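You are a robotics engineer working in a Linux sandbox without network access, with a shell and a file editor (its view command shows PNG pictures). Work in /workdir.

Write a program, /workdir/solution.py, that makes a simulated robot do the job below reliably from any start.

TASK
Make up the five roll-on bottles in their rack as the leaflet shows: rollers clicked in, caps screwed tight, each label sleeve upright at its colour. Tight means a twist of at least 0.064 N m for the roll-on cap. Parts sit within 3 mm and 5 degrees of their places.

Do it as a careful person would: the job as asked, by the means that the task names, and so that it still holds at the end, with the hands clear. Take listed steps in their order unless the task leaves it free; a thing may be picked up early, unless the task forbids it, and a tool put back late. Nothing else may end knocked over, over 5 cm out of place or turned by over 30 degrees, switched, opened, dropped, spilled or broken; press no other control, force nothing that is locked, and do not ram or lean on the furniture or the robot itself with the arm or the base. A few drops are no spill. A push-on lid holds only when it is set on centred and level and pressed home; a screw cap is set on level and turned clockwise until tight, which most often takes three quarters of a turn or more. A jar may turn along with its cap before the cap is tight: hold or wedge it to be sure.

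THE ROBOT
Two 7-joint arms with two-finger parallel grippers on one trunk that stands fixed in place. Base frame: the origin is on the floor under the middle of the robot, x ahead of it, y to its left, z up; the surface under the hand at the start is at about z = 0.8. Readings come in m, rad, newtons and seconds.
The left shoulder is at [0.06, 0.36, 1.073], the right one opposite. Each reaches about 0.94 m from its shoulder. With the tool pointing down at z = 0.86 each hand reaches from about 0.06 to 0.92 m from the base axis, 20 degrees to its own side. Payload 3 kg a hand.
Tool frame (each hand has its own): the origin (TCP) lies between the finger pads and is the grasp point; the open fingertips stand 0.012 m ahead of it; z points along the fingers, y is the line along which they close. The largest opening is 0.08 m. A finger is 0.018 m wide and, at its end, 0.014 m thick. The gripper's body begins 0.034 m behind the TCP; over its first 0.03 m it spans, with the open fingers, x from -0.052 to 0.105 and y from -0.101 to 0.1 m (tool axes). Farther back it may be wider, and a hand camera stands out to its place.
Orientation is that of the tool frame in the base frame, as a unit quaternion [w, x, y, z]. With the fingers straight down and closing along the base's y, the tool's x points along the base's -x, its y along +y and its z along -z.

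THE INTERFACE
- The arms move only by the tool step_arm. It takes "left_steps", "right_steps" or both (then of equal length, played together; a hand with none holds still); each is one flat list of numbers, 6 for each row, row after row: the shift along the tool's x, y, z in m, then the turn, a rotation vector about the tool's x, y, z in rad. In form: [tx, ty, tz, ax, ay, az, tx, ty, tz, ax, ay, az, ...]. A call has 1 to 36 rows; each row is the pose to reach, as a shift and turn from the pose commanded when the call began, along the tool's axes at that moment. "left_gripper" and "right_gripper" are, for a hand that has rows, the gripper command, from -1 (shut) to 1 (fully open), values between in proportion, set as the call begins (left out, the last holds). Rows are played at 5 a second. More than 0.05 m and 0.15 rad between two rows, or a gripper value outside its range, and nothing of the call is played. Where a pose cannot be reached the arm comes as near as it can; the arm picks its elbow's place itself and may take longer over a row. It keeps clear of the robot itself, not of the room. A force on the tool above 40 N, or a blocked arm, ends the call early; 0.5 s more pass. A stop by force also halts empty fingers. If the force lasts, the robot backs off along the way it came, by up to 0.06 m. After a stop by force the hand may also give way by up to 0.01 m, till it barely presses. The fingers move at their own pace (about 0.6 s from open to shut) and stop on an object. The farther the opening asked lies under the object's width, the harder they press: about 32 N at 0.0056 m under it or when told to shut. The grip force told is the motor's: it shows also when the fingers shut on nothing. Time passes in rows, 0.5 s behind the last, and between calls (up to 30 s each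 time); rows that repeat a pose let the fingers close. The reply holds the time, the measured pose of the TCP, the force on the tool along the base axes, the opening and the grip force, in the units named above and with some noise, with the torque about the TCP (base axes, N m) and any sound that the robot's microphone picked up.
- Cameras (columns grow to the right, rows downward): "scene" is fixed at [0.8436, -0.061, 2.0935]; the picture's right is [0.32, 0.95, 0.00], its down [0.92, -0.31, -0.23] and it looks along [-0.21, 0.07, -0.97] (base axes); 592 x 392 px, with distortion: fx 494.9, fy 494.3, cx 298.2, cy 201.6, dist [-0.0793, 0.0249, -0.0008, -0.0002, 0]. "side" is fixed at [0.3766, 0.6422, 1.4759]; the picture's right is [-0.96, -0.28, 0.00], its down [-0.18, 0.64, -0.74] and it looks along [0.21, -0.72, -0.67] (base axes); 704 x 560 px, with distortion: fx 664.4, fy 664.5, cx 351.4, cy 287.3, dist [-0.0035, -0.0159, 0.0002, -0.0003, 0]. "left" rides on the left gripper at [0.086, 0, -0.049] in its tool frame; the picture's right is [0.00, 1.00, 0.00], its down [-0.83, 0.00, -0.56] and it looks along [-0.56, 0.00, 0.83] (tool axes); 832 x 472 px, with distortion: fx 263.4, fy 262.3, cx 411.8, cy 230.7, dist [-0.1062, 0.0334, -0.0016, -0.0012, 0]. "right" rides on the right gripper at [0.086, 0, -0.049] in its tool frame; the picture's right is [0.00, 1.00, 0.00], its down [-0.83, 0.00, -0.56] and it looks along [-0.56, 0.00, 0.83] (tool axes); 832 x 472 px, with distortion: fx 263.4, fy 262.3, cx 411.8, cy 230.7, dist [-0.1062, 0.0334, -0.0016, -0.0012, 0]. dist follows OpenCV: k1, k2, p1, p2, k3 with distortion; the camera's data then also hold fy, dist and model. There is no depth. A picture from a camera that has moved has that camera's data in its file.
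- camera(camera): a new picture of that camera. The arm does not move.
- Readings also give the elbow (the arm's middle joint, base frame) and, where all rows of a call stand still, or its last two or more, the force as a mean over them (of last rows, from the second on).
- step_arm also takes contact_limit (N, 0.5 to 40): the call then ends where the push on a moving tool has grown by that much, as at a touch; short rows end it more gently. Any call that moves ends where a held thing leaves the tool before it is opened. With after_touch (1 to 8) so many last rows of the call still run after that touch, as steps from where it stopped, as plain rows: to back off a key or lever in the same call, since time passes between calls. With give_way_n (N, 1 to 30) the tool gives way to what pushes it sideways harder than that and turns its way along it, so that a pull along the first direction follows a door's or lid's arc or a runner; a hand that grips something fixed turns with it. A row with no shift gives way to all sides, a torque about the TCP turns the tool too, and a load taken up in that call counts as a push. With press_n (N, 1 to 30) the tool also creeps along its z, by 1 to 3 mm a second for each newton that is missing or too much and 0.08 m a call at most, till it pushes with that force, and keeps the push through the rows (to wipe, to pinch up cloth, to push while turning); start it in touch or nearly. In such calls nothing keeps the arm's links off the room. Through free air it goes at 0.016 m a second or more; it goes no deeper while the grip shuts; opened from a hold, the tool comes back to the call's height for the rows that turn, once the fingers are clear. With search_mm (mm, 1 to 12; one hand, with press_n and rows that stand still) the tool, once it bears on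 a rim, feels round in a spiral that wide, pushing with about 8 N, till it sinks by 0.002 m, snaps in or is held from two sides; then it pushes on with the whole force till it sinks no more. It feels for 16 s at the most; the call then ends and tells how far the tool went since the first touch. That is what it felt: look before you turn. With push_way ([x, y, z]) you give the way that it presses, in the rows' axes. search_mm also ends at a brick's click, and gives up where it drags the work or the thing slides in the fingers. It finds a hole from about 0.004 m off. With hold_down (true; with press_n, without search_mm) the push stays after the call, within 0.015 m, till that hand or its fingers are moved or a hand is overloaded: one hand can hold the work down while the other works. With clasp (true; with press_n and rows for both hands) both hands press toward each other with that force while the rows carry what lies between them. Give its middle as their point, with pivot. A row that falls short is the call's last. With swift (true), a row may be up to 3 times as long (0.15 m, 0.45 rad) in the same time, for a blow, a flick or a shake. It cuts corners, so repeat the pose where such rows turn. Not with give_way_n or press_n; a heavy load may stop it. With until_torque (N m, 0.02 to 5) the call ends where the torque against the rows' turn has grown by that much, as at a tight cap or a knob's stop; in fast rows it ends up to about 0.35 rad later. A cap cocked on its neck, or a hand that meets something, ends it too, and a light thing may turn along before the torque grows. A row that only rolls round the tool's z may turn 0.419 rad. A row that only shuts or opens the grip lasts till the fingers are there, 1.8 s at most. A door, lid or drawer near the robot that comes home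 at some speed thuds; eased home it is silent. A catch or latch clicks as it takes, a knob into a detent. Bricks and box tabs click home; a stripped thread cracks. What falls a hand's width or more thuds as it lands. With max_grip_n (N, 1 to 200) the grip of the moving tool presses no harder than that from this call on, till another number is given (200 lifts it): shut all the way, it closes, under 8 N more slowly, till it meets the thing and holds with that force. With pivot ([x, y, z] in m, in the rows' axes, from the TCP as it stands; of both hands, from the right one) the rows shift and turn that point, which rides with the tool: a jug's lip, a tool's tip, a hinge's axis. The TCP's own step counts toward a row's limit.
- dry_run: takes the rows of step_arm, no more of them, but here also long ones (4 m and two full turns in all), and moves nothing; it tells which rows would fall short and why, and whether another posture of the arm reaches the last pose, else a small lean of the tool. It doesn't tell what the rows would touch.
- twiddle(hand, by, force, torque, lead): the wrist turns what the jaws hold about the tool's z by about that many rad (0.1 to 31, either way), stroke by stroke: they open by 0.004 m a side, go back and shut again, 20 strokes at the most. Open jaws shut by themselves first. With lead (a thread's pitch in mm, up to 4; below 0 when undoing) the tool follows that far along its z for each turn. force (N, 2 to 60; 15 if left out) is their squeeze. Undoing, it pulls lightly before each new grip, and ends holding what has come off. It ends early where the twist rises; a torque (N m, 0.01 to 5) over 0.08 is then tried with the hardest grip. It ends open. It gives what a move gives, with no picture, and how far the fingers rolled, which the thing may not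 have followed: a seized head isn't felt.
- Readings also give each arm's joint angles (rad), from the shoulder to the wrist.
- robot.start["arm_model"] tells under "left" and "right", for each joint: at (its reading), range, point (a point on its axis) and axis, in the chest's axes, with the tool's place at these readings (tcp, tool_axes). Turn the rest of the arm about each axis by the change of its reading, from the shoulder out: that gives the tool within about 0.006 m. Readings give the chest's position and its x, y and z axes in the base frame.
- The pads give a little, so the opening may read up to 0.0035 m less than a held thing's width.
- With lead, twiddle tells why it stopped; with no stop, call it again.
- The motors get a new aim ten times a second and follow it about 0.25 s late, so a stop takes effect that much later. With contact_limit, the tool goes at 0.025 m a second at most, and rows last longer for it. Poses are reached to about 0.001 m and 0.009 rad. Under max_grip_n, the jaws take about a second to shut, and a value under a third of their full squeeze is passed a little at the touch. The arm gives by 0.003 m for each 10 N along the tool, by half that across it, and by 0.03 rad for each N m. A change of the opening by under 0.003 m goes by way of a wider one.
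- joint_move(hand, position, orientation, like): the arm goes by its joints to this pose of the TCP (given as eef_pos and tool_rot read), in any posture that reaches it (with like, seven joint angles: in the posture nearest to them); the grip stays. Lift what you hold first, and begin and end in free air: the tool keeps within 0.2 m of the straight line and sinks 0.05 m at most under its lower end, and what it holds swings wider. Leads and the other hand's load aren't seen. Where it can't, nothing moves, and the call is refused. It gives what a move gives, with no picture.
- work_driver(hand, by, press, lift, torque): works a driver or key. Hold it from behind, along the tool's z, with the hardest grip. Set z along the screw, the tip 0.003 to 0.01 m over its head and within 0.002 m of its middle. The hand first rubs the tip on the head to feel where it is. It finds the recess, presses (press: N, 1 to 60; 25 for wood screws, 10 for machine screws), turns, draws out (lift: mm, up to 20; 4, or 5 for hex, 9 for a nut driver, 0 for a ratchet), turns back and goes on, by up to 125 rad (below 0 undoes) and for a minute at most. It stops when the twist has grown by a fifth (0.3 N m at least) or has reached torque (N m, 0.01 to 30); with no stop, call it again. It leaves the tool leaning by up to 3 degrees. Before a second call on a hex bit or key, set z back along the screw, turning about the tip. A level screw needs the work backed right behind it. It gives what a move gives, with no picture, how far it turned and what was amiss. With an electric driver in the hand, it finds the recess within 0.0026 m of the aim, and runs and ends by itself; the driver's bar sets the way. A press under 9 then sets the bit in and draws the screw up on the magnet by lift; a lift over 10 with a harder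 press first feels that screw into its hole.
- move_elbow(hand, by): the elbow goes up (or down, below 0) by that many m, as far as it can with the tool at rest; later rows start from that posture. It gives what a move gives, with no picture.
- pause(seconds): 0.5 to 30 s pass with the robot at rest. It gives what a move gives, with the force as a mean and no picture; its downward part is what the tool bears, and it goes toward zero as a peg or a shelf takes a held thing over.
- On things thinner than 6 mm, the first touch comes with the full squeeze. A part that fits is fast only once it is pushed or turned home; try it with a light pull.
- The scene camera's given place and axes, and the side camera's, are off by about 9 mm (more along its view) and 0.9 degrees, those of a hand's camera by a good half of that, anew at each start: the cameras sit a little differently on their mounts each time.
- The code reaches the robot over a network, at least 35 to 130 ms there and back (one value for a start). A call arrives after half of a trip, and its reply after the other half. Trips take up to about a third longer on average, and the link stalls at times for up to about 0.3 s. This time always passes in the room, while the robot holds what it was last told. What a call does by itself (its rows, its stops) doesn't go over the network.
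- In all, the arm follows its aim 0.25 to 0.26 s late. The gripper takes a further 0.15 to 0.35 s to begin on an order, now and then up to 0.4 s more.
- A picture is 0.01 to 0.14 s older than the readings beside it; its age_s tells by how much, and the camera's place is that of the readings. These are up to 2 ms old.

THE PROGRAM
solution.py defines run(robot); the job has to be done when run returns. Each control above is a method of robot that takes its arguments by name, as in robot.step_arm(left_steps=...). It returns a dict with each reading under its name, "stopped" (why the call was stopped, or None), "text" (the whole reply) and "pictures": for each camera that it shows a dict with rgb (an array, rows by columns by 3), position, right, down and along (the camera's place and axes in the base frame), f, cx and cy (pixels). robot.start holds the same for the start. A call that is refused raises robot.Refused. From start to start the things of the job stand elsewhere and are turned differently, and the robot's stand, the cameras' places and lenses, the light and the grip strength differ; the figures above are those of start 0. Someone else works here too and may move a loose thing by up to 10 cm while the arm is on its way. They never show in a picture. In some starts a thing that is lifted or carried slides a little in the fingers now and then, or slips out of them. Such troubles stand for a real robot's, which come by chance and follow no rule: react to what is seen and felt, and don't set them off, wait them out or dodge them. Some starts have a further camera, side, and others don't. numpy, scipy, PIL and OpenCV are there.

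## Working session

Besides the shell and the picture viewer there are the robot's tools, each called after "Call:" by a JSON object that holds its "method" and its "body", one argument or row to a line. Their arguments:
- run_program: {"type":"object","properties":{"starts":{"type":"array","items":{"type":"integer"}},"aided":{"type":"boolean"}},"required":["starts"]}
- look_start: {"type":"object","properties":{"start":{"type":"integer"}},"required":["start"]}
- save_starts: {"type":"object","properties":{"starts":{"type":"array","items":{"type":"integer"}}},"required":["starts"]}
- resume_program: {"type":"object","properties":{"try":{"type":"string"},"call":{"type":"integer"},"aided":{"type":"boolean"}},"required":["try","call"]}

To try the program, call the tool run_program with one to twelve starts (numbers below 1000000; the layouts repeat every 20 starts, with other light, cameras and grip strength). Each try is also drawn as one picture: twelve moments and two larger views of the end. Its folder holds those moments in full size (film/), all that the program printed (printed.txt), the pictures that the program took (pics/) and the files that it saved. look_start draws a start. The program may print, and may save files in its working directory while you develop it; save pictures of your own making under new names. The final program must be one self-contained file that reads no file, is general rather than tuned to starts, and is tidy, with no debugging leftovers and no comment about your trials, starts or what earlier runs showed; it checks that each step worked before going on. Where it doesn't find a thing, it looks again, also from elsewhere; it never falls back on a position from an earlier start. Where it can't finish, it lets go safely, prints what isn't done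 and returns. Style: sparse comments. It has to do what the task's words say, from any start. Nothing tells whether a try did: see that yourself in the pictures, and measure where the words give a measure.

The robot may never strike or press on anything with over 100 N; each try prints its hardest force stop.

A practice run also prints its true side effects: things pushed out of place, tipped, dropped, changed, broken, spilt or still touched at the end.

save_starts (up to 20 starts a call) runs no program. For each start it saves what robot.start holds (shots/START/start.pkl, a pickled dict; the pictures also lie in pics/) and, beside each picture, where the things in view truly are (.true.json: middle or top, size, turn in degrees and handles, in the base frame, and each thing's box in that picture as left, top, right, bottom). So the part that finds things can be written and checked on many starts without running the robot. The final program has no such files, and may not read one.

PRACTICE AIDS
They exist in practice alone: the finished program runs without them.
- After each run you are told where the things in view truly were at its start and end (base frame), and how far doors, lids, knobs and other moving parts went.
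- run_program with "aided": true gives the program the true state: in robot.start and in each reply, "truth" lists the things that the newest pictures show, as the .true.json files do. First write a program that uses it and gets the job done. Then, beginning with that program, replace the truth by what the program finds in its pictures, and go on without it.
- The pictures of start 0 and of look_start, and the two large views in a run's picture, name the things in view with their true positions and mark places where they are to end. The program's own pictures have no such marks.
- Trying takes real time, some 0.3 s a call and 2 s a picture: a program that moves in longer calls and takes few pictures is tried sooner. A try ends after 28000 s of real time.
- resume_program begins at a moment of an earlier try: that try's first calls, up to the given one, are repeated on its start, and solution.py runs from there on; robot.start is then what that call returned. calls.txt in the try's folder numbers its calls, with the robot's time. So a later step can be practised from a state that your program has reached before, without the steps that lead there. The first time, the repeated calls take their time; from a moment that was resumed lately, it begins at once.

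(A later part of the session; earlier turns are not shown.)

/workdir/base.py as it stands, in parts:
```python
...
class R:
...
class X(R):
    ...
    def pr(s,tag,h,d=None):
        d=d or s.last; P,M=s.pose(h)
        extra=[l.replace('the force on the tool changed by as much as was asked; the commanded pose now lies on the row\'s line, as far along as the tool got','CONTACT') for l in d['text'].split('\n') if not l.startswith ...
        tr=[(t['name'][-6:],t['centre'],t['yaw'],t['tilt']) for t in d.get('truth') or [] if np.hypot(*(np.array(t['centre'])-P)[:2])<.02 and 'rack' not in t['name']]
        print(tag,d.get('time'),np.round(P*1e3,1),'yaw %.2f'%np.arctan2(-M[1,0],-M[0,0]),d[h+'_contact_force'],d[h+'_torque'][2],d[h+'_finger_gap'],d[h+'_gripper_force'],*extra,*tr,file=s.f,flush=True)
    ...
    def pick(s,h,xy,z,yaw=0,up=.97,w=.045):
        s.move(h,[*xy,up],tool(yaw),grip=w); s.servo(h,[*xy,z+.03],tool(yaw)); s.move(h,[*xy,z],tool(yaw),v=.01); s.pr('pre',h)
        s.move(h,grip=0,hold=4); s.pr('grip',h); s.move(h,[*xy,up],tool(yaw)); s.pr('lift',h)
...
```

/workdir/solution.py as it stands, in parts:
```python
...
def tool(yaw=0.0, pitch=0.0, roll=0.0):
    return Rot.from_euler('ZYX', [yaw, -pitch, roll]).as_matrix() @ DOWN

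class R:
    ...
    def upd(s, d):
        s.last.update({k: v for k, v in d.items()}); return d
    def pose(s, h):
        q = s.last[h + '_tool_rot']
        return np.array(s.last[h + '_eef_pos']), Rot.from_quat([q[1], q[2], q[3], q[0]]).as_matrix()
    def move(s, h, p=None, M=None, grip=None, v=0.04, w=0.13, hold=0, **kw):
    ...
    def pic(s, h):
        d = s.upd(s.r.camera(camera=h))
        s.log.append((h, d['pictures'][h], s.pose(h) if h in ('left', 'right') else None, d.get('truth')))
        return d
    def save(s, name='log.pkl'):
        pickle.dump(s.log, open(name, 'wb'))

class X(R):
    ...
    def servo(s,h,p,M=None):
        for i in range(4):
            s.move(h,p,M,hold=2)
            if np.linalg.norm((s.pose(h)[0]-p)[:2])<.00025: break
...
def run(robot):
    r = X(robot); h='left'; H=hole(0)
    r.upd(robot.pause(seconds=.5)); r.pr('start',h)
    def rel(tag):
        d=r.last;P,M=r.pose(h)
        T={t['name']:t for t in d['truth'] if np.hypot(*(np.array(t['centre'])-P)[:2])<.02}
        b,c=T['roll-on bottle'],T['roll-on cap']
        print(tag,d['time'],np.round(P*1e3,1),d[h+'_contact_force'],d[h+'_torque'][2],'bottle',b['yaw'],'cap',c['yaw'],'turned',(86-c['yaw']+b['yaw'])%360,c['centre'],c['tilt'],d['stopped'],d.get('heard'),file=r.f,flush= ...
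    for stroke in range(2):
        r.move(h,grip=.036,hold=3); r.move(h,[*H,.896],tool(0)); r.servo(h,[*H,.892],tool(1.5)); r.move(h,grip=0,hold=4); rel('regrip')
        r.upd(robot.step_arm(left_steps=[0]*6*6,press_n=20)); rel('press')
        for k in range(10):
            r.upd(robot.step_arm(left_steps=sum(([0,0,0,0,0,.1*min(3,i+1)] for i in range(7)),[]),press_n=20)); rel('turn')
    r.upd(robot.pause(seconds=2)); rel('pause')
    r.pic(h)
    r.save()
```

```bash
cd /workdir; d=$(ls -d runs/* | tail -1); echo $d; cut -c1-330 $d/out.txt
```

```text
runs/010_start0
start 199.1 [720.   -0.7 889.1] yaw -1.50 [-0.5, 0.4, 20.5] 0.0 0.023 32.3 ('bottle', [0.72, -0.001, 0.842], -58.0, 0) ('insert', [0.72, -0.001, 0.88], -109.0, 0) ('on cap', [0.72, -0.001, 0.882], -118.0, 0)
regrip 209.8 [718.    0.5 891.4] [0.4, 0.4, 0.4] -0.03 bottle -58.0 cap -118.0 turned 146.0 [0.718, 0.0, 0.882] 1 None None
press 211.6 [719.9  -0.7 890.6] [-1.1, 1.5, 20.3] 0.0 bottle -58.0 cap -118.0 turned 146.0 [0.72, -0.001, 0.882] 0 None None
turn 213.6 [720.5  -0.9 890.5] [-1.8, 1.6, 21.0] -0.02 bottle -58.0 cap -135.0 turned 163.0 [0.72, -0.001, 0.882] 1 None None
turn 215.6 [720.2  -0.7 890.2] [0.2, -0.3, 17.9] -0.01 bottle -59.0 cap -152.0 turned 179.0 [0.72, -0.001, 0.882] 0 None None
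turn 217.6 [720.4  -0.8 890. ] [-0.7, 0.2, 19.2] 0.01 bottle -59.0 cap -169.0 turned 196.0 [0.72, -0.001, 0.882] 0 None None
turn 219.6 [720.2  -0.9 889.8] [0.2, 0.5, 17.8] -0.04 bottle -60.0 cap 173.0 turned 213.0 [0.72, -0.001, 0.881] 0 None None
turn 221.6 [720.2  -1.  889.6] [-0.1, 0.2, 19.6] 0.0 bottle -60.0 cap 156.0 turned 230.0 [0.72, -0.001, 0.881] 0 None None
turn 223.6 [720.4  -1.2 889.3] [0.1, 0.7, 20.4] -0.02 bottle -61.0 cap 139.0 turned 246.0 [0.72, -0.001, 0.881] 0 None None
turn 225.6 [720.5  -0.9 889.1] [-0.1, -0.8, 19.6] 0.01 bottle -61.0 cap 122.0 turned 263.0 [0.72, -0.001, 0.881] 0 None None
turn 227.6 [720.3  -1.1 888.9] [0.6, 0.7, 17.8] -0.02 bottle -61.0 cap 105.0 turned 280.0 [0.72, -0.001, 0.881] 0 None None
turn 229.6 [720.5  -1.2 888.7] [-0.1, 0.4, 19.9] 0.0 bottle -62.0 cap 88.0 turned 296.0 [0.72, -0.001, 0.881] 0 None None
turn 231.6 [720.2  -1.  888.6] [-0.5, -1.3, 18.8] -0.02 bottle -62.0 cap 71.0 turned 313.0 [0.72, -0.001, 0.881] 0 None None
regrip 244.8 [718.2   0.8 891.9] [0.3, -0.2, -0.3] -0.02 bottle -62.0 cap 71.0 turned 313.0 [0.718, 0.0, 0.881] 1 None None
press 246.7 [719.9  -0.3 891.1] [-1.1, 1.8, 19.5] -0.04 bottle -62.0 cap 71.0 turned 313.0 [0.72, -0.001, 0.881] 0 None None
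turn 248.7 [720.4  -0.4 890.8] [-2.8, -0.1, 20.7] -0.01 bottle -63.0 cap 54.0 turned 329.0 [0.72, -0.001, 0.88] 0 None None
turn 250.7 [720.3  -0.3 890.7] [0.3, 0.2, 19.7] -0.01 bottle -64.0 cap 37.0 turned 345.0 [0.72, -0.001, 0.88] 0 None None
turn 252.7 [720.3  -0.3 890.4] [-0.2, -0.8, 19.5] 0.03 bottle -68.0 cap 20.0 turned 358.0 [0.72, -0.001, 0.88] 0 None None
turn 254.7 [720.7  -0.6 890.3] [0.7, 1.1, 19.1] 0.0 bottle -83.0 cap 3.0 turned 0.0 [0.72, -0.001, 0.88] 0 None None
turn 256.6 [720.9  -0.8 890.3] [0.0, 1.0, 20.0] 0.01 bottle -100.0 cap -15.0 turned 1.0 [0.72, -0.001, 0.88] 0 None None
turn 258.6 [720.5  -0.9 890.2] [-0.4, 0.1, 21.7] -0.02 bottle -117.0 cap -32.0 turned 1.0 [0.72, -0.001, 0.88] 0 None None
turn 260.6 [720.7  -1.2 890.2] [-0.3, 0.1, 20.2] 0.0 bottle -134.0 cap -49.0 turned 1.0 [0.72, -0.001, 0.88] 0 None None
turn 262.6 [720.4  -1.4 890.2] [0.5, 0.9, 19.2] 0.0 bottle -151.0 cap -66.0 turned 1.0 [0.72, -0.001, 0.88] 0 None None
turn 264.6 [720.6  -1.1 890.2] [-0.5, -0.9, 18.9] 0.02 bottle -168.0 cap -83.0 turned 1.0 [0.72, -0.001, 0.88] 0 None None
turn 266.6 [720.4  -1.  890.1] [-0.7, -0.4, 19.7] -0.05 bottle 174.0 cap -100.0 turned 0.0 [0.72, 0.0, 0.88] 0 None None
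pause 269.2 [720.5  -0.9 890.1] [-0.8, -1.0, 20.3] 0.01 bottle 174.0 cap -100.0 turned 0.0 [0.72, 0.0, 0.88] 0 None None
```

```bash
cd /workdir; tail -2 runs/010_start0/calls.txt; python3 - <<'E'
s=open('solution.py').read()
i=s.index("    for stroke in range(2)")
s=s[:i]+'''    def turn(a,n,**k):
        y0=r.pose(h)[1]
        r.upd(robot.step_arm(left_steps=sum(([0,0,0,0,0,a*(i+1)/n] for i in range(n)),[]),**k))
        r.last['stopped']=(r.last['stopped'] or '')[:70]
        rel('turn %s %.2f'%(list(k.values()),Rot.from_matrix(y0.T@r.pose(h)[1]).as_rotvec()[2]))
    r.move(h,grip=.036,hold=3); r.move(h,[*H,.896],tool(-1.4)); r.servo(h,[*H,.892],tool(-1.4))
    for t in (.02,.03,.04,.05): turn(-.7,7,until_torque=t)
    H=H+[.001,0]
    for press in (10,20,28):
        r.move(h,grip=.036,hold=3); r.move(h,[*H,.896],tool(0)); r.servo(h,[*H,.890],tool(1.5)); r.move(h,grip=0,hold=4); rel('regrip')
        r.upd(robot.step_arm(left_steps=[0]*6*6,press_n=press)); rel('press')
        for t in (.04,.064,.08,.1,.13,.16,.2):
            turn(.45,6,press_n=press,until_torque=t)
            if not r.last['stopped']: break
    r.upd(robot.pause(seconds=2)); rel('pause')
    r.move(h,grip=.04,hold=3); r.move(h,[*H,.9],tool(0)); r.servo(h,[*H,.905],tool(0))
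    r.pic(h)
    r.save()
'''
open('solution.py','w').write(s)
E
```

```text
162 269.2 s pause
163 269.3 s camera
```

Call:
{"method": "resume_program", "body": {
  "try": "010_start0",
  "call": 162,
  "aided": true
}}

```text
start 0: the program ran to its end; ended at 362 s after 55 calls; force stops 0; side effects: none; picture: runs/011_start0/film.png
truly, at the start (base frame, m): bottle rack middle [0.71, 0.001, 0.814], turned -95.0 degrees; roll-on bottle middle [0.606, 0.111, 0.834], turned 7.0 degrees; purple label sleeve middle [0.614, -0.076, 0.813], turned -91.0 degrees; roll-on bottle middle [0.572, 0.317, 0.834], turned -3.0 degrees; green label sleeve middle [0.546, 0.143, 0.813], turned 60.0 degrees; roll-on bottle middle [0.697, 0.177, 0.834], turned -48.0 degrees; yellow label sleeve middle [0.618, -0.152, 0.813], turned -88.0 degrees; roll-on bottle middle [0.626, 0.267, 0.834], turned -54.0 degrees; pink label sleeve middle [0.618, -0.014, 0.813], turned -83.0 degrees; roll-on bottle middle [0.694, 0.32, 0.834], turned 174.0 degrees; blue label sleeve middle [0.625, 0.058, 0.813], turned -81.0 degrees; roller insert middle [0.521, 0.013, 0.812], turned -92.0 degrees; roll-on cap middle [0.545, -0.134, 0.816], turned -62.0 degrees; roller insert middle [0.671, 0.233, 0.812], turned -124.0 degrees; roll-on cap middle [0.514, -0.233, 0.816], turned 37.0 degrees; roller insert middle [0.652, 0.174, 0.812], turned -43.0 degrees
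truly, at the end (base frame, m): bottle rack middle [0.715, 0.0, 0.814], turned -96.0 degrees; roll-on bottle middle [0.606, 0.111, 0.834], turned 7.0 degrees; purple label sleeve middle [0.614, -0.076, 0.813], turned -91.0 degrees; roll-on bottle middle [0.572, 0.317, 0.834], turned -3.0 degrees; green label sleeve middle [0.546, 0.143, 0.813], turned 60.0 degrees; roll-on bottle middle [0.724, -0.002, 0.842], turned 24.0 degrees; yellow label sleeve middle [0.618, -0.152, 0.813], turned -88.0 degrees; roll-on bottle middle [0.626, 0.267, 0.834], turned -54.0 degrees; pink label sleeve middle [0.618, -0.014, 0.813], turned -83.0 degrees; roll-on bottle middle [0.694, 0.32, 0.834], turned 174.0 degrees; blue label sleeve middle [0.625, 0.058, 0.813], turned -81.0 degrees; roll-on cap middle [0.545, -0.134, 0.816], turned -62.0 degrees; roller insert middle [0.671, 0.233, 0.812], turned -124.0 degrees; roll-on cap middle [0.724, -0.002, 0.88], turned 109.0 degrees; roller insert middle [0.652, 0.174, 0.812], turned -43.0 degrees; roll-on cap middle [0.609, -0.204, 0.816], turned -178.0 degrees
```

```bash
cd /workdir; d=$(ls -d runs/* | tail -1); echo $d; cut -c1-330 $d/out.txt
```

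```text
runs/011_start0
start 270.3 [720.5  -0.7 890.2] yaw -1.50 [-1.3, -0.4, 20.1] 0.04 0.0225 31.8 ('bottle', [0.721, 0.0, 0.842], 174.0, 0) ('on cap', [0.72, 0.0, 0.88], -100.0, 0)
turn [0.02] -0.70 280.3 [718.6   0.2 892. ] [-0.1, 0.3, -0.2] 0.0 bottle 174.0 cap -100.0 turned 0.0 [0.721, 0.0, 0.88] 0  None
turn [0.03] -0.70 282.2 [718.5   0.3 891.1] [-0.1, 0.2, 0.4] 0.0 bottle 174.0 cap -100.0 turned 0.0 [0.721, 0.0, 0.88] 0  None
turn [0.04] -0.70 284.2 [717.8   0.3 891.4] [0.2, -0.1, -0.2] 0.02 bottle 174.0 cap -100.0 turned 0.0 [0.721, 0.0, 0.88] 0  None
turn [0.05] -0.71 286.3 [718.2   0.1 892.3] [0.1, -0.1, 0.6] -0.02 bottle 174.0 cap -100.0 turned 0.0 [0.721, 0.0, 0.88] 0  None
regrip 299.5 [718.9   1.  889.9] [-0.2, -0.6, -1.1] -0.04 bottle 174.0 cap -100.0 turned 0.0 [0.719, 0.0, 0.881] 1 None None
press 301.3 [719.5   0.8 889.5] [0.6, 1.7, 8.6] -0.02 bottle 174.0 cap -101.0 turned 1.0 [0.72, 0.0, 0.88] 1 None None
turn [10, 0.04] 0.03 302.2 [719.5   0.7 889.8] [0.2, 0.7, 1.6] 0.0 bottle 172.0 cap -102.0 turned 0.0 [0.72, 0.0, 0.881] 1 stopped in row 2 (left hand): the torque grew by the amount asked; the None
turn [10, 0.064] 0.17 303.5 [720.3   0.2 889.8] [-0.4, -0.3, 1.1] 0.01 bottle 163.0 cap -112.0 turned 1.0 [0.72, -0.001, 0.881] 1 stopped in row 4 (left hand): the torque grew by the amount asked; the None
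turn [10, 0.08] 0.45 306.1 [721.3  -0.1 889.4] [-2.2, 0.8, 9.6] 0.01 bottle 137.0 cap -138.0 turned 1.0 [0.721, -0.001, 0.88] 1  None
regrip 319.4 [719.4   0.3 889.4] [-1.0, 0.1, -0.1] 0.0 bottle 137.0 cap -138.0 turned 1.0 [0.72, -0.001, 0.881] 1 None None
press 321.2 [720.8  -0.2 888.9] [-1.5, 2.4, 19.5] 0.01 bottle 137.0 cap -138.0 turned 1.0 [0.721, -0.001, 0.88] 0 None None
turn [20, 0.04] 0.01 322.1 [721.1  -0.1 889.1] [-0.9, -0.3, 1.4] 0.0 bottle 136.0 cap -139.0 turned 1.0 [0.721, -0.001, 0.88] 0 stopped in row 2 (left hand): the torque grew by the amount asked; the None
turn [20, 0.064] 0.07 323.1 [721.6  -0.1 888.9] [-1.0, -0.1, 1.9] -0.02 bottle 132.0 cap -143.0 turned 1.0 [0.721, -0.001, 0.88] 0 stopped in row 3 (left hand): the torque grew by the amount asked; the None
turn [20, 0.08] 0.11 324.3 [721.7  -0.6 888.9] [0.3, 0.8, 1.4] 0.02 bottle 126.0 cap -149.0 turned 1.0 [0.721, -0.001, 0.88] 0 stopped in row 3 (left hand): the torque grew by the amount asked; the None
turn [20, 0.1] 0.13 325.5 [722.   -0.  889.1] [0.1, 0.5, 1.8] 0.04 bottle 119.0 cap -156.0 turned 1.0 [0.722, -0.001, 0.881] 0 stopped in row 3 (left hand): the torque grew by the amount asked; the None
turn [20, 0.13] 0.14 326.8 [722.5  -0.3 889.2] [-0.3, -0.2, 1.7] 0.0 bottle 111.0 cap -164.0 turned 1.0 [0.722, -0.001, 0.881] 1 stopped in row 3 (left hand): the torque grew by the amount asked; the None
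turn [20, 0.16] 0.27 328.6 [723.7  -0.8 888.9] [-2.7, 1.4, 3.7] -0.02 bottle 95.0 cap -179.0 turned 0.0 [0.723, -0.001, 0.881] 1 stopped in row 5 (left hand): the torque grew by the amount asked; the None
turn [20, 0.2] 0.44 331.3 [724.7  -0.7 888.6] [-5.2, 2.0, 20.9] 0.04 bottle 70.0 cap 155.0 turned 1.0 [0.724, -0.001, 0.88] 1  None
regrip 341.7 [719.    0.7 890.2] [-0.1, -0.8, 0.6] 0.0 bottle 70.0 cap 155.0 turned 1.0 [0.719, 0.0, 0.881] 1 None None
press 343.5 [721.2  -0.7 889.2] [-2.3, 0.8, 28.6] 0.01 bottle 70.0 cap 155.0 turned 1.0 [0.721, -0.001, 0.88] 0 None None
turn [28, 0.04] 0.01 344.4 [721.7  -0.8 889.8] [0.4, -0.1, 4.0] 0.0 bottle 69.0 cap 155.0 turned 0.0 [0.722, -0.001, 0.881] 1 stopped in row 2 (left hand): the torque grew by the amount asked; the None
turn [28, 0.064] 0.06 345.4 [722.2  -0.6 889.8] [-0.8, 0.7, 0.7] -0.02 bottle 66.0 cap 151.0 turned 1.0 [0.722, -0.001, 0.881] 1 stopped in row 3 (left hand): the torque grew by the amount asked; the None
turn [28, 0.08] 0.09 346.5 [722.2  -2.1 889.7] [-1.2, -1.0, 3.0] 0.0 bottle 61.0 cap 147.0 turned 0.0 [0.722, -0.002, 0.881] 1 stopped in row 3 (left hand): the torque grew by the amount asked; the None
turn [28, 0.1] 0.13 347.7 [723.3  -1.4 889.6] [-0.4, 0.8, 3.2] -0.03 bottle 55.0 cap 140.0 turned 1.0 [0.723, -0.002, 0.881] 2 stopped in row 4 (left hand): the torque grew by the amount asked; the None
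turn [28, 0.13] 0.11 348.9 [723.6  -1.2 889.5] [-0.9, 0.7, 3.7] 0.01 bottle 49.0 cap 134.0 turned 1.0 [0.723, -0.002, 0.881] 1 stopped in row 3 (left hand): the torque grew by the amount asked; the None
turn [28, 0.16] 0.12 350.1 [724.4  -1.2 889.4] [-1.2, 1.5, 3.6] 0.0 bottle 42.0 cap 128.0 turned 0.0 [0.724, -0.002, 0.881] 1 stopped in row 3 (left hand): the torque grew by the amount asked; the None
turn [28, 0.2] 0.38 353.2 [725.8  -1.7 889.4] [-3.2, 1.8, 7.4] 0.05 bottle 23.0 cap 109.0 turned 0.0 [0.725, -0.002, 0.88] 1 stopped in row 6 (left hand): the torque grew by the amount asked; the None
pause 355.8 [725.9  -1.8 889.4] [-2.0, 1.0, 5.7] 0.02 bottle 23.0 cap 109.0 turned 0.0 [0.725, -0.003, 0.88] 1 None None
```

```bash
cd /workdir; tail -1 runs/011_start0/calls.txt; cat base.py > solution.py; cat >> solution.py <<'E'

def run(robot):
    r = X(robot); h='left'; H=np.array([.724,-.002])
    r.upd(robot.pause(seconds=.5)); r.pr('start',h)
    r.move(h,[*H,.97])
    r.pick(h,(.618,-.152),.828,0)
    r.move(h,[*H,.97],tool()); r.servo(h,[*H,.932],tool()); r.pr('above',h); r.pic(h)
    for z in (.91,.89,.875,.865,.85):
        r.move(h,[*H,z],tool(),v=.003,contact_limit=3); r.pr('down',h)
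    r.pic(h)
    r.move(h,grip=.037,hold=4); r.pr('open',h); r.move(h,[*H,.92]); r.pr('up',h); r.pic(h); r.move(h,[*H,.97])
    r.pick(h,(.626,.267),.846,0)
    H=H+[.0052,.0497]
    r.move(h,[*H,.97],tool()); r.servo(h,[*H+[.0015,0],.877],tool()); r.pr('above',h); r.pic(h)
    r.move(h,[*H+[.0015,0],.84],tool(),v=.003,contact_limit=3); r.pr('down',h)
    r.upd(robot.step_arm(left_steps=[0]*6*3,press_n=5,search_mm=3)); r.pr('search',h)
    r.upd(robot.step_arm(left_steps=[0,0,.025,0,0,0],contact_limit=4)); r.pr('down',h)
    r.move(h,grip=.037,hold=4); r.pr('open',h); r.move(h,[*H,.97]); r.pr('up',h)
    r.pick(h,(.671,.233),.8205,1.0,w=.03)
    r.move(h,[*H,.97],tool()); r.servo(h,[*H,.905],tool()); r.pr('above',h); r.pic(h)
    r.move(h,[*H,.88],tool(),v=.003,contact_limit=3); r.pr('down',h)
    r.move(h,[*H,.87],tool(),v=.003,contact_limit=12); r.pr('down',h); print(r.last.keys(),file=r.f)
    r.move(h,grip=.037,hold=4); r.pr('open',h); r.move(h,[*H,.97]); r.pr('up',h)
    r.save()
E
```

```text
217 361.5 s camera
```

Call:
{"method": "resume_program", "body": {
  "try": "011_start0",
  "call": 216,
  "aided": true
}}

```text
start 0: the program ran to its end; ended at 444 s after 57 calls; force stops 0; side effects: none; picture: runs/012_start0/film.png
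truly, at the start (base frame, m): bottle rack middle [0.71, 0.001, 0.814], turned -95.0 degrees; roll-on bottle middle [0.606, 0.111, 0.834], turned 7.0 degrees; purple label sleeve middle [0.614, -0.076, 0.813], turned -91.0 degrees; roll-on bottle middle [0.572, 0.317, 0.834], turned -3.0 degrees; green label sleeve middle [0.546, 0.143, 0.813], turned 60.0 degrees; roll-on bottle middle [0.697, 0.177, 0.834], turned -48.0 degrees; yellow label sleeve middle [0.618, -0.152, 0.813], turned -88.0 degrees; roll-on bottle middle [0.626, 0.267, 0.834], turned -54.0 degrees; pink label sleeve middle [0.618, -0.014, 0.813], turned -83.0 degrees; roll-on bottle middle [0.694, 0.32, 0.834], turned 174.0 degrees; blue label sleeve middle [0.625, 0.058, 0.813], turned -81.0 degrees; roller insert middle [0.521, 0.013, 0.812], turned -92.0 degrees; roll-on cap middle [0.545, -0.134, 0.816], turned -62.0 degrees; roller insert middle [0.671, 0.233, 0.812], turned -124.0 degrees; roll-on cap middle [0.514, -0.233, 0.816], turned 37.0 degrees; roller insert middle [0.652, 0.174, 0.812], turned -43.0 degrees
truly, at the end (base frame, m): bottle rack middle [0.716, -0.001, 0.814], turned -96.0 degrees; roll-on bottle middle [0.606, 0.111, 0.834], turned 7.0 degrees; purple label sleeve middle [0.614, -0.076, 0.813], turned -91.0 degrees; roll-on bottle middle [0.572, 0.317, 0.834], turned -3.0 degrees; green label sleeve middle [0.546, 0.143, 0.813], turned 60.0 degrees; roll-on bottle middle [0.725, -0.001, 0.842], turned 24.0 degrees; yellow label sleeve middle [0.725, -0.001, 0.841], turned -87.0 degrees; roll-on bottle middle [0.73, 0.048, 0.842], turned -55.0 degrees; pink label sleeve middle [0.618, -0.014, 0.813], turned -83.0 degrees; roll-on bottle middle [0.694, 0.32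, 0.834], turned 174.0 degrees; blue label sleeve middle [0.625, 0.058, 0.813], turned -81.0 degrees; roll-on cap middle [0.545, -0.134, 0.816], turned -62.0 degrees; roller insert middle [0.73, 0.048, 0.881], turned 178.0 degrees; roll-on cap middle [0.725, -0.001, 0.88], turned 109.0 degrees; roller insert middle [0.652, 0.174, 0.812], turned -43.0 degrees; roll-on cap middle [0.609, -0.204, 0.816], turned -178.0 degrees
```

```bash
cd /workdir; d=$(ls -d runs/* | tail -1); echo $d; cut -c1-530 $d/out.txt
```

```text
runs/012_start0
start 362.5 [719.    0.7 904. ] yaw 0.00 [0.6, 0.6, 0.3] 0.0 0.0399 0.1 ('bottle', [0.724, -0.002, 0.842], 24.0, 0) ('on cap', [0.724, -0.002, 0.88], 109.0, 0)
pre 371.6 [ 616.9 -151.8  827.8] yaw -0.00 [-0.1, 0.4, -0.4] 0.01 0.0451 0.0 ('sleeve', [0.618, -0.152, 0.813], -88.0, 0)
grip 373.6 [ 617.5 -152.   828.4] yaw -0.00 [0.4, 0.7, 0.1] 0.0 0.0284 32.6 ('sleeve', [0.618, -0.152, 0.813], -88.0, 0)
lift 375.0 [ 618.7 -152.1  970.4] yaw -0.00 [0.0, -0.5, -0.2] -0.04 0.0284 31.9 ('sleeve', [0.619, -0.152, 0.955], -88.0, 0)
above 379.1 [723.9  -1.8 932.6] yaw 0.00 [0.5, 0.3, 0.3] 0.02 0.0284 31.9 ('bottle', [0.724, -0.002, 0.842], 24.0, 0) ('sleeve', [0.724, -0.002, 0.917], -88.0, 0) ('on cap', [0.724, -0.002, 0.88], 109.0, 0)
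down 381.5 [724.   -1.8 909.5] yaw 0.00 [0.2, 0.6, 0.4] -0.03 0.0284 31.7 ('bottle', [0.724, -0.002, 0.842], 24.0, 0) ('sleeve', [0.724, -0.002, 0.894], -88.0, 0) ('on cap', [0.724, -0.002, 0.88], 109.0, 0)
down 383.5 [724.1  -2.4 890.3] yaw -0.00 [-0.3, 0.2, 0.6] -0.01 0.0284 32.3 ('bottle', [0.724, -0.002, 0.842], 23.0, 0) ('sleeve', [0.724, -0.003, 0.875], -88.0, 0) ('on cap', [0.724, -0.002, 0.881], 109.0, 0)
down 385.3 [724.   -2.1 875.1] yaw 0.00 [-0.1, -0.7, -1.1] 0.02 0.0284 32.1 ('bottle', [0.724, -0.002, 0.842], 24.0, 1) ('sleeve', [0.724, -0.002, 0.86], -88.0, 0) ('on cap', [0.724, -0.002, 0.881], 109.0, 1)
down 386.7 [724.   -2.2 865.5] yaw 0.00 [1.0, 0.4, -0.1] -0.01 0.0284 31.6 ('bottle', [0.724, -0.002, 0.842], 24.0, 0) ('sleeve', [0.724, -0.002, 0.85], -88.0, 0) ('on cap', [0.724, -0.002, 0.88], 109.0, 0)
down 387.8 [724.   -2.3 862.3] yaw 0.00 [-0.2, -0.2, -0.1] 0.02 0.0284 32.2 stopped in row 3 (left hand): CONTACT ('bottle', [0.724, -0.002, 0.842], 24.0, 0) ('sleeve', [0.724, -0.002, 0.847], -88.0, 0) ('on cap', [0.724, -0.002, 0.88], 109.0, 0)
open 389.9 [724.2  -1.9 862.4] yaw -0.00 [0.3, 0.1, -1.1] 0.0 0.0371 0.0 ('bottle', [0.724, -0.002, 0.842], 24.0, 0) ('sleeve', [0.724, -0.002, 0.841], -88.0, 0) ('on cap', [0.724, -0.002, 0.88], 109.0, 0)
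up 390.9 [724.   -1.9 919.9] yaw -0.00 [0.8, 1.0, -0.7] -0.01 0.0371 0.0 ('bottle', [0.724, -0.002, 0.842], 24.0, 0) ('sleeve', [0.724, -0.002, 0.841], -88.0, 0) ('on cap', [0.724, -0.002, 0.88], 109.0, 0)
pre 398.8 [626.2 268.  846.7] yaw -0.00 [0.6, -0.6, 0.0] 0.03 0.0454 0.1 ('bottle', [0.626, 0.267, 0.834], -54.0, 0)
grip 400.8 [626.3 268.1 846.8] yaw -0.00 [0.0, -0.2, -0.5] 0.0 0.023 32.0 ('bottle', [0.626, 0.268, 0.834], -55.0, 0)
lift 402.3 [626.8 266.7 970.2] yaw 0.00 [0.4, -0.1, -1.1] -0.02 0.023 31.8 ('bottle', [0.626, 0.267, 0.957], -55.0, 0)
above 409.5 [730.8  47.3 876.2] yaw -0.00 [-0.3, 0.1, 0.2] -0.01 0.023 32.2 ('bottle', [0.73, 0.047, 0.864], -54.0, 0)
down 410.7 [730.7  47.1 874.1] yaw -0.00 [-0.1, 0.2, -0.3] 0.02 0.023 32.8 stopped in row 3 (left hand): CONTACT ('bottle', [0.73, 0.047, 0.861], -54.0, 0)
search 415.1 [730.4  48.6 861.6] yaw 0.00 [0.2, 0.0, 1.2] -0.01 0.023 32.2 the left tool went since the first touch: [-0.0012, 0.0015, -0.0124] stopped in row 3 (left hand): it sank and bears again, or is held from two sides; the commanded pose is now the measured one ('bottle', [0.73, 0.048, 0.849], -54.0, 1)
down 416.1 [730.4  48.5 861.6] yaw 0.00 [1.0, 1.2, 0.2] 0.01 0.023 31.7 stopped in row 1 (left hand): CONTACT ('bottle', [0.73, 0.048, 0.849], -54.0, 1)
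open 418.1 [730.2  48.6 862.3] yaw 0.00 [0.4, 1.7, 1.2] 0.02 0.0371 0.1 ('bottle', [0.73, 0.048, 0.842], -54.0, 0)
up 419.4 [728.3  46.6 968.6] yaw 0.00 [-0.2, -0.6, -0.7] -0.02 0.037 0.1 ('bottle', [0.73, 0.048, 0.842], -54.0, 0)
pre 428.1 [671.2 232.3 820.1] yaw 1.00 [1.2, 0.6, 0.9] 0.0 0.0299 0.1 ('insert', [0.671, 0.233, 0.812], -124.0, 0)
grip 430.1 [671.2 232.3 820.2] yaw 1.01 [0.4, 0.2, 0.1] 0.0 0.0143 31.8 ('insert', [0.671, 0.233, 0.812], -124.0, 0)
lift 431.7 [671.1 232.5 971.2] yaw 1.00 [-0.5, 0.0, 0.8] 0.0 0.0143 31.9 ('insert', [0.671, 0.233, 0.963], -125.0, 0)
above 436.6 [729.2  47.9 904.4] yaw -0.00 [-0.5, 0.3, -0.9] 0.01 0.0143 32.6 ('bottle', [0.73, 0.048, 0.842], -54.0, 0) ('insert', [0.73, 0.048, 0.896], 178.0, 0)
down 439.0 [730.2  47.4 889.4] yaw -0.00 [-0.5, -0.3, 0.8] -0.01 0.0143 32.0 stopped in row 9 (left hand): CONTACT ('bottle', [0.73, 0.047, 0.842], -54.0, 1) ('insert', [0.731, 0.047, 0.881], 178.0, 1)
down 440.5 [730.3  47.5 889.2] yaw -0.00 [0.1, -0.1, 3.6] -0.01 0.0143 32.3 stopped in row 5 (left hand): CONTACT ('bottle', [0.73, 0.047, 0.842], -55.0, 1) ('insert', [0.731, 0.047, 0.881], 178.0, 1)
dict_keys(['stopped', 'text', 'time', 'left_eef_pos', 'left_tool_rot', 'left_contact_force', 'left_mean force', 'left_torque', 'left_finger_gap', 'left_gripper_force', 'left_joint angles', 'left_elbow', 'right_eef_pos', 'right_tool_rot', 'right_contact_force', 'right_mean force', 'right_torque', 'right_finger_gap', 'right_gripper_force', 'right_joint angles', 'right_elbow', "left joints allow a turn about the tool's z of", 'chest position', 'chest axes', 'truth', 'pictures', 'arm_model', 'taken', 'stopped in row 3 (left hand
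open 442.6 [730.3  48.2 888.2] yaw -0.00 [0.1, -0.1, 0.9] -0.02 0.0363 0.1 ('bottle', [0.73, 0.048, 0.842], -55.0, 0) ('insert', [0.73, 0.048, 0.881], 178.0, 0)
up 443.8 [729.2  47.2 969.6] yaw -0.00 [1.0, 1.1, -0.1] 0.0 0.0363 0.0 ('bottle', [0.73, 0.048, 0.842], -55.0, 0) ('insert', [0.73, 0.048, 0.881], 178.0, 0)
```

```bash
cd /workdir
cat base.py > solution.py; cat >> solution.py <<'E'

def run(robot):
    r = R(robot)
    T=robot.start['truth']; C=np.array([t for t in T if 'rack' in t['name']][0]['centre'][:2])
    rng=np.random.default_rng(int(C[0]*1e5))
    def shot(h,p,yaw=0,pitch=0):
        S=np.array([.06,.36 if h=='left' else -.36]); d=np.array(p[:2])-S; d*=min(1,.76/np.linalg.norm(d))
        r.move(h,[*(S+d),p[2]],tool(yaw,pitch),hold=2); r.pic(h)
    for h,s in (('left',1),('right',-1)): r.move(h,[.42,.42*s,1.1])
    for h,s in (('left',1),('right',-1)):
        for y in (.38,.22,.06): shot(h,[.58,s*y,1.02])
        shot(h,[C[0]-.03,C[1],.94],0,-.5)
        shot(h,[C[0]-.02,C[1],.93],1.3)
        shot(h,[C[0]-.02,C[1],.93],-1.3)
        shot(h,[C[0]-.02,C[1],.91],0)
        al={tuple(t['centre']):t for l in r.log for t in l[3] if 'rack' not in t['name']}
        c=[t for t in al.values() if np.hypot(t['centre'][0]-.06,t['centre'][1]-.36*s)<.75]
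        for n in ('bottle','insert','cap','sleeve'):
            k=[t for t in c if t['name'].endswith(n)]
            if k: shot(h,[*k[rng.integers(len(k))]['centre'][:2],.9],rng.uniform(-1.2,1.2))
        r.move(h,[.42,.42*s,1.1],tool())
    r.save()
E
```

```text
(no output)
```

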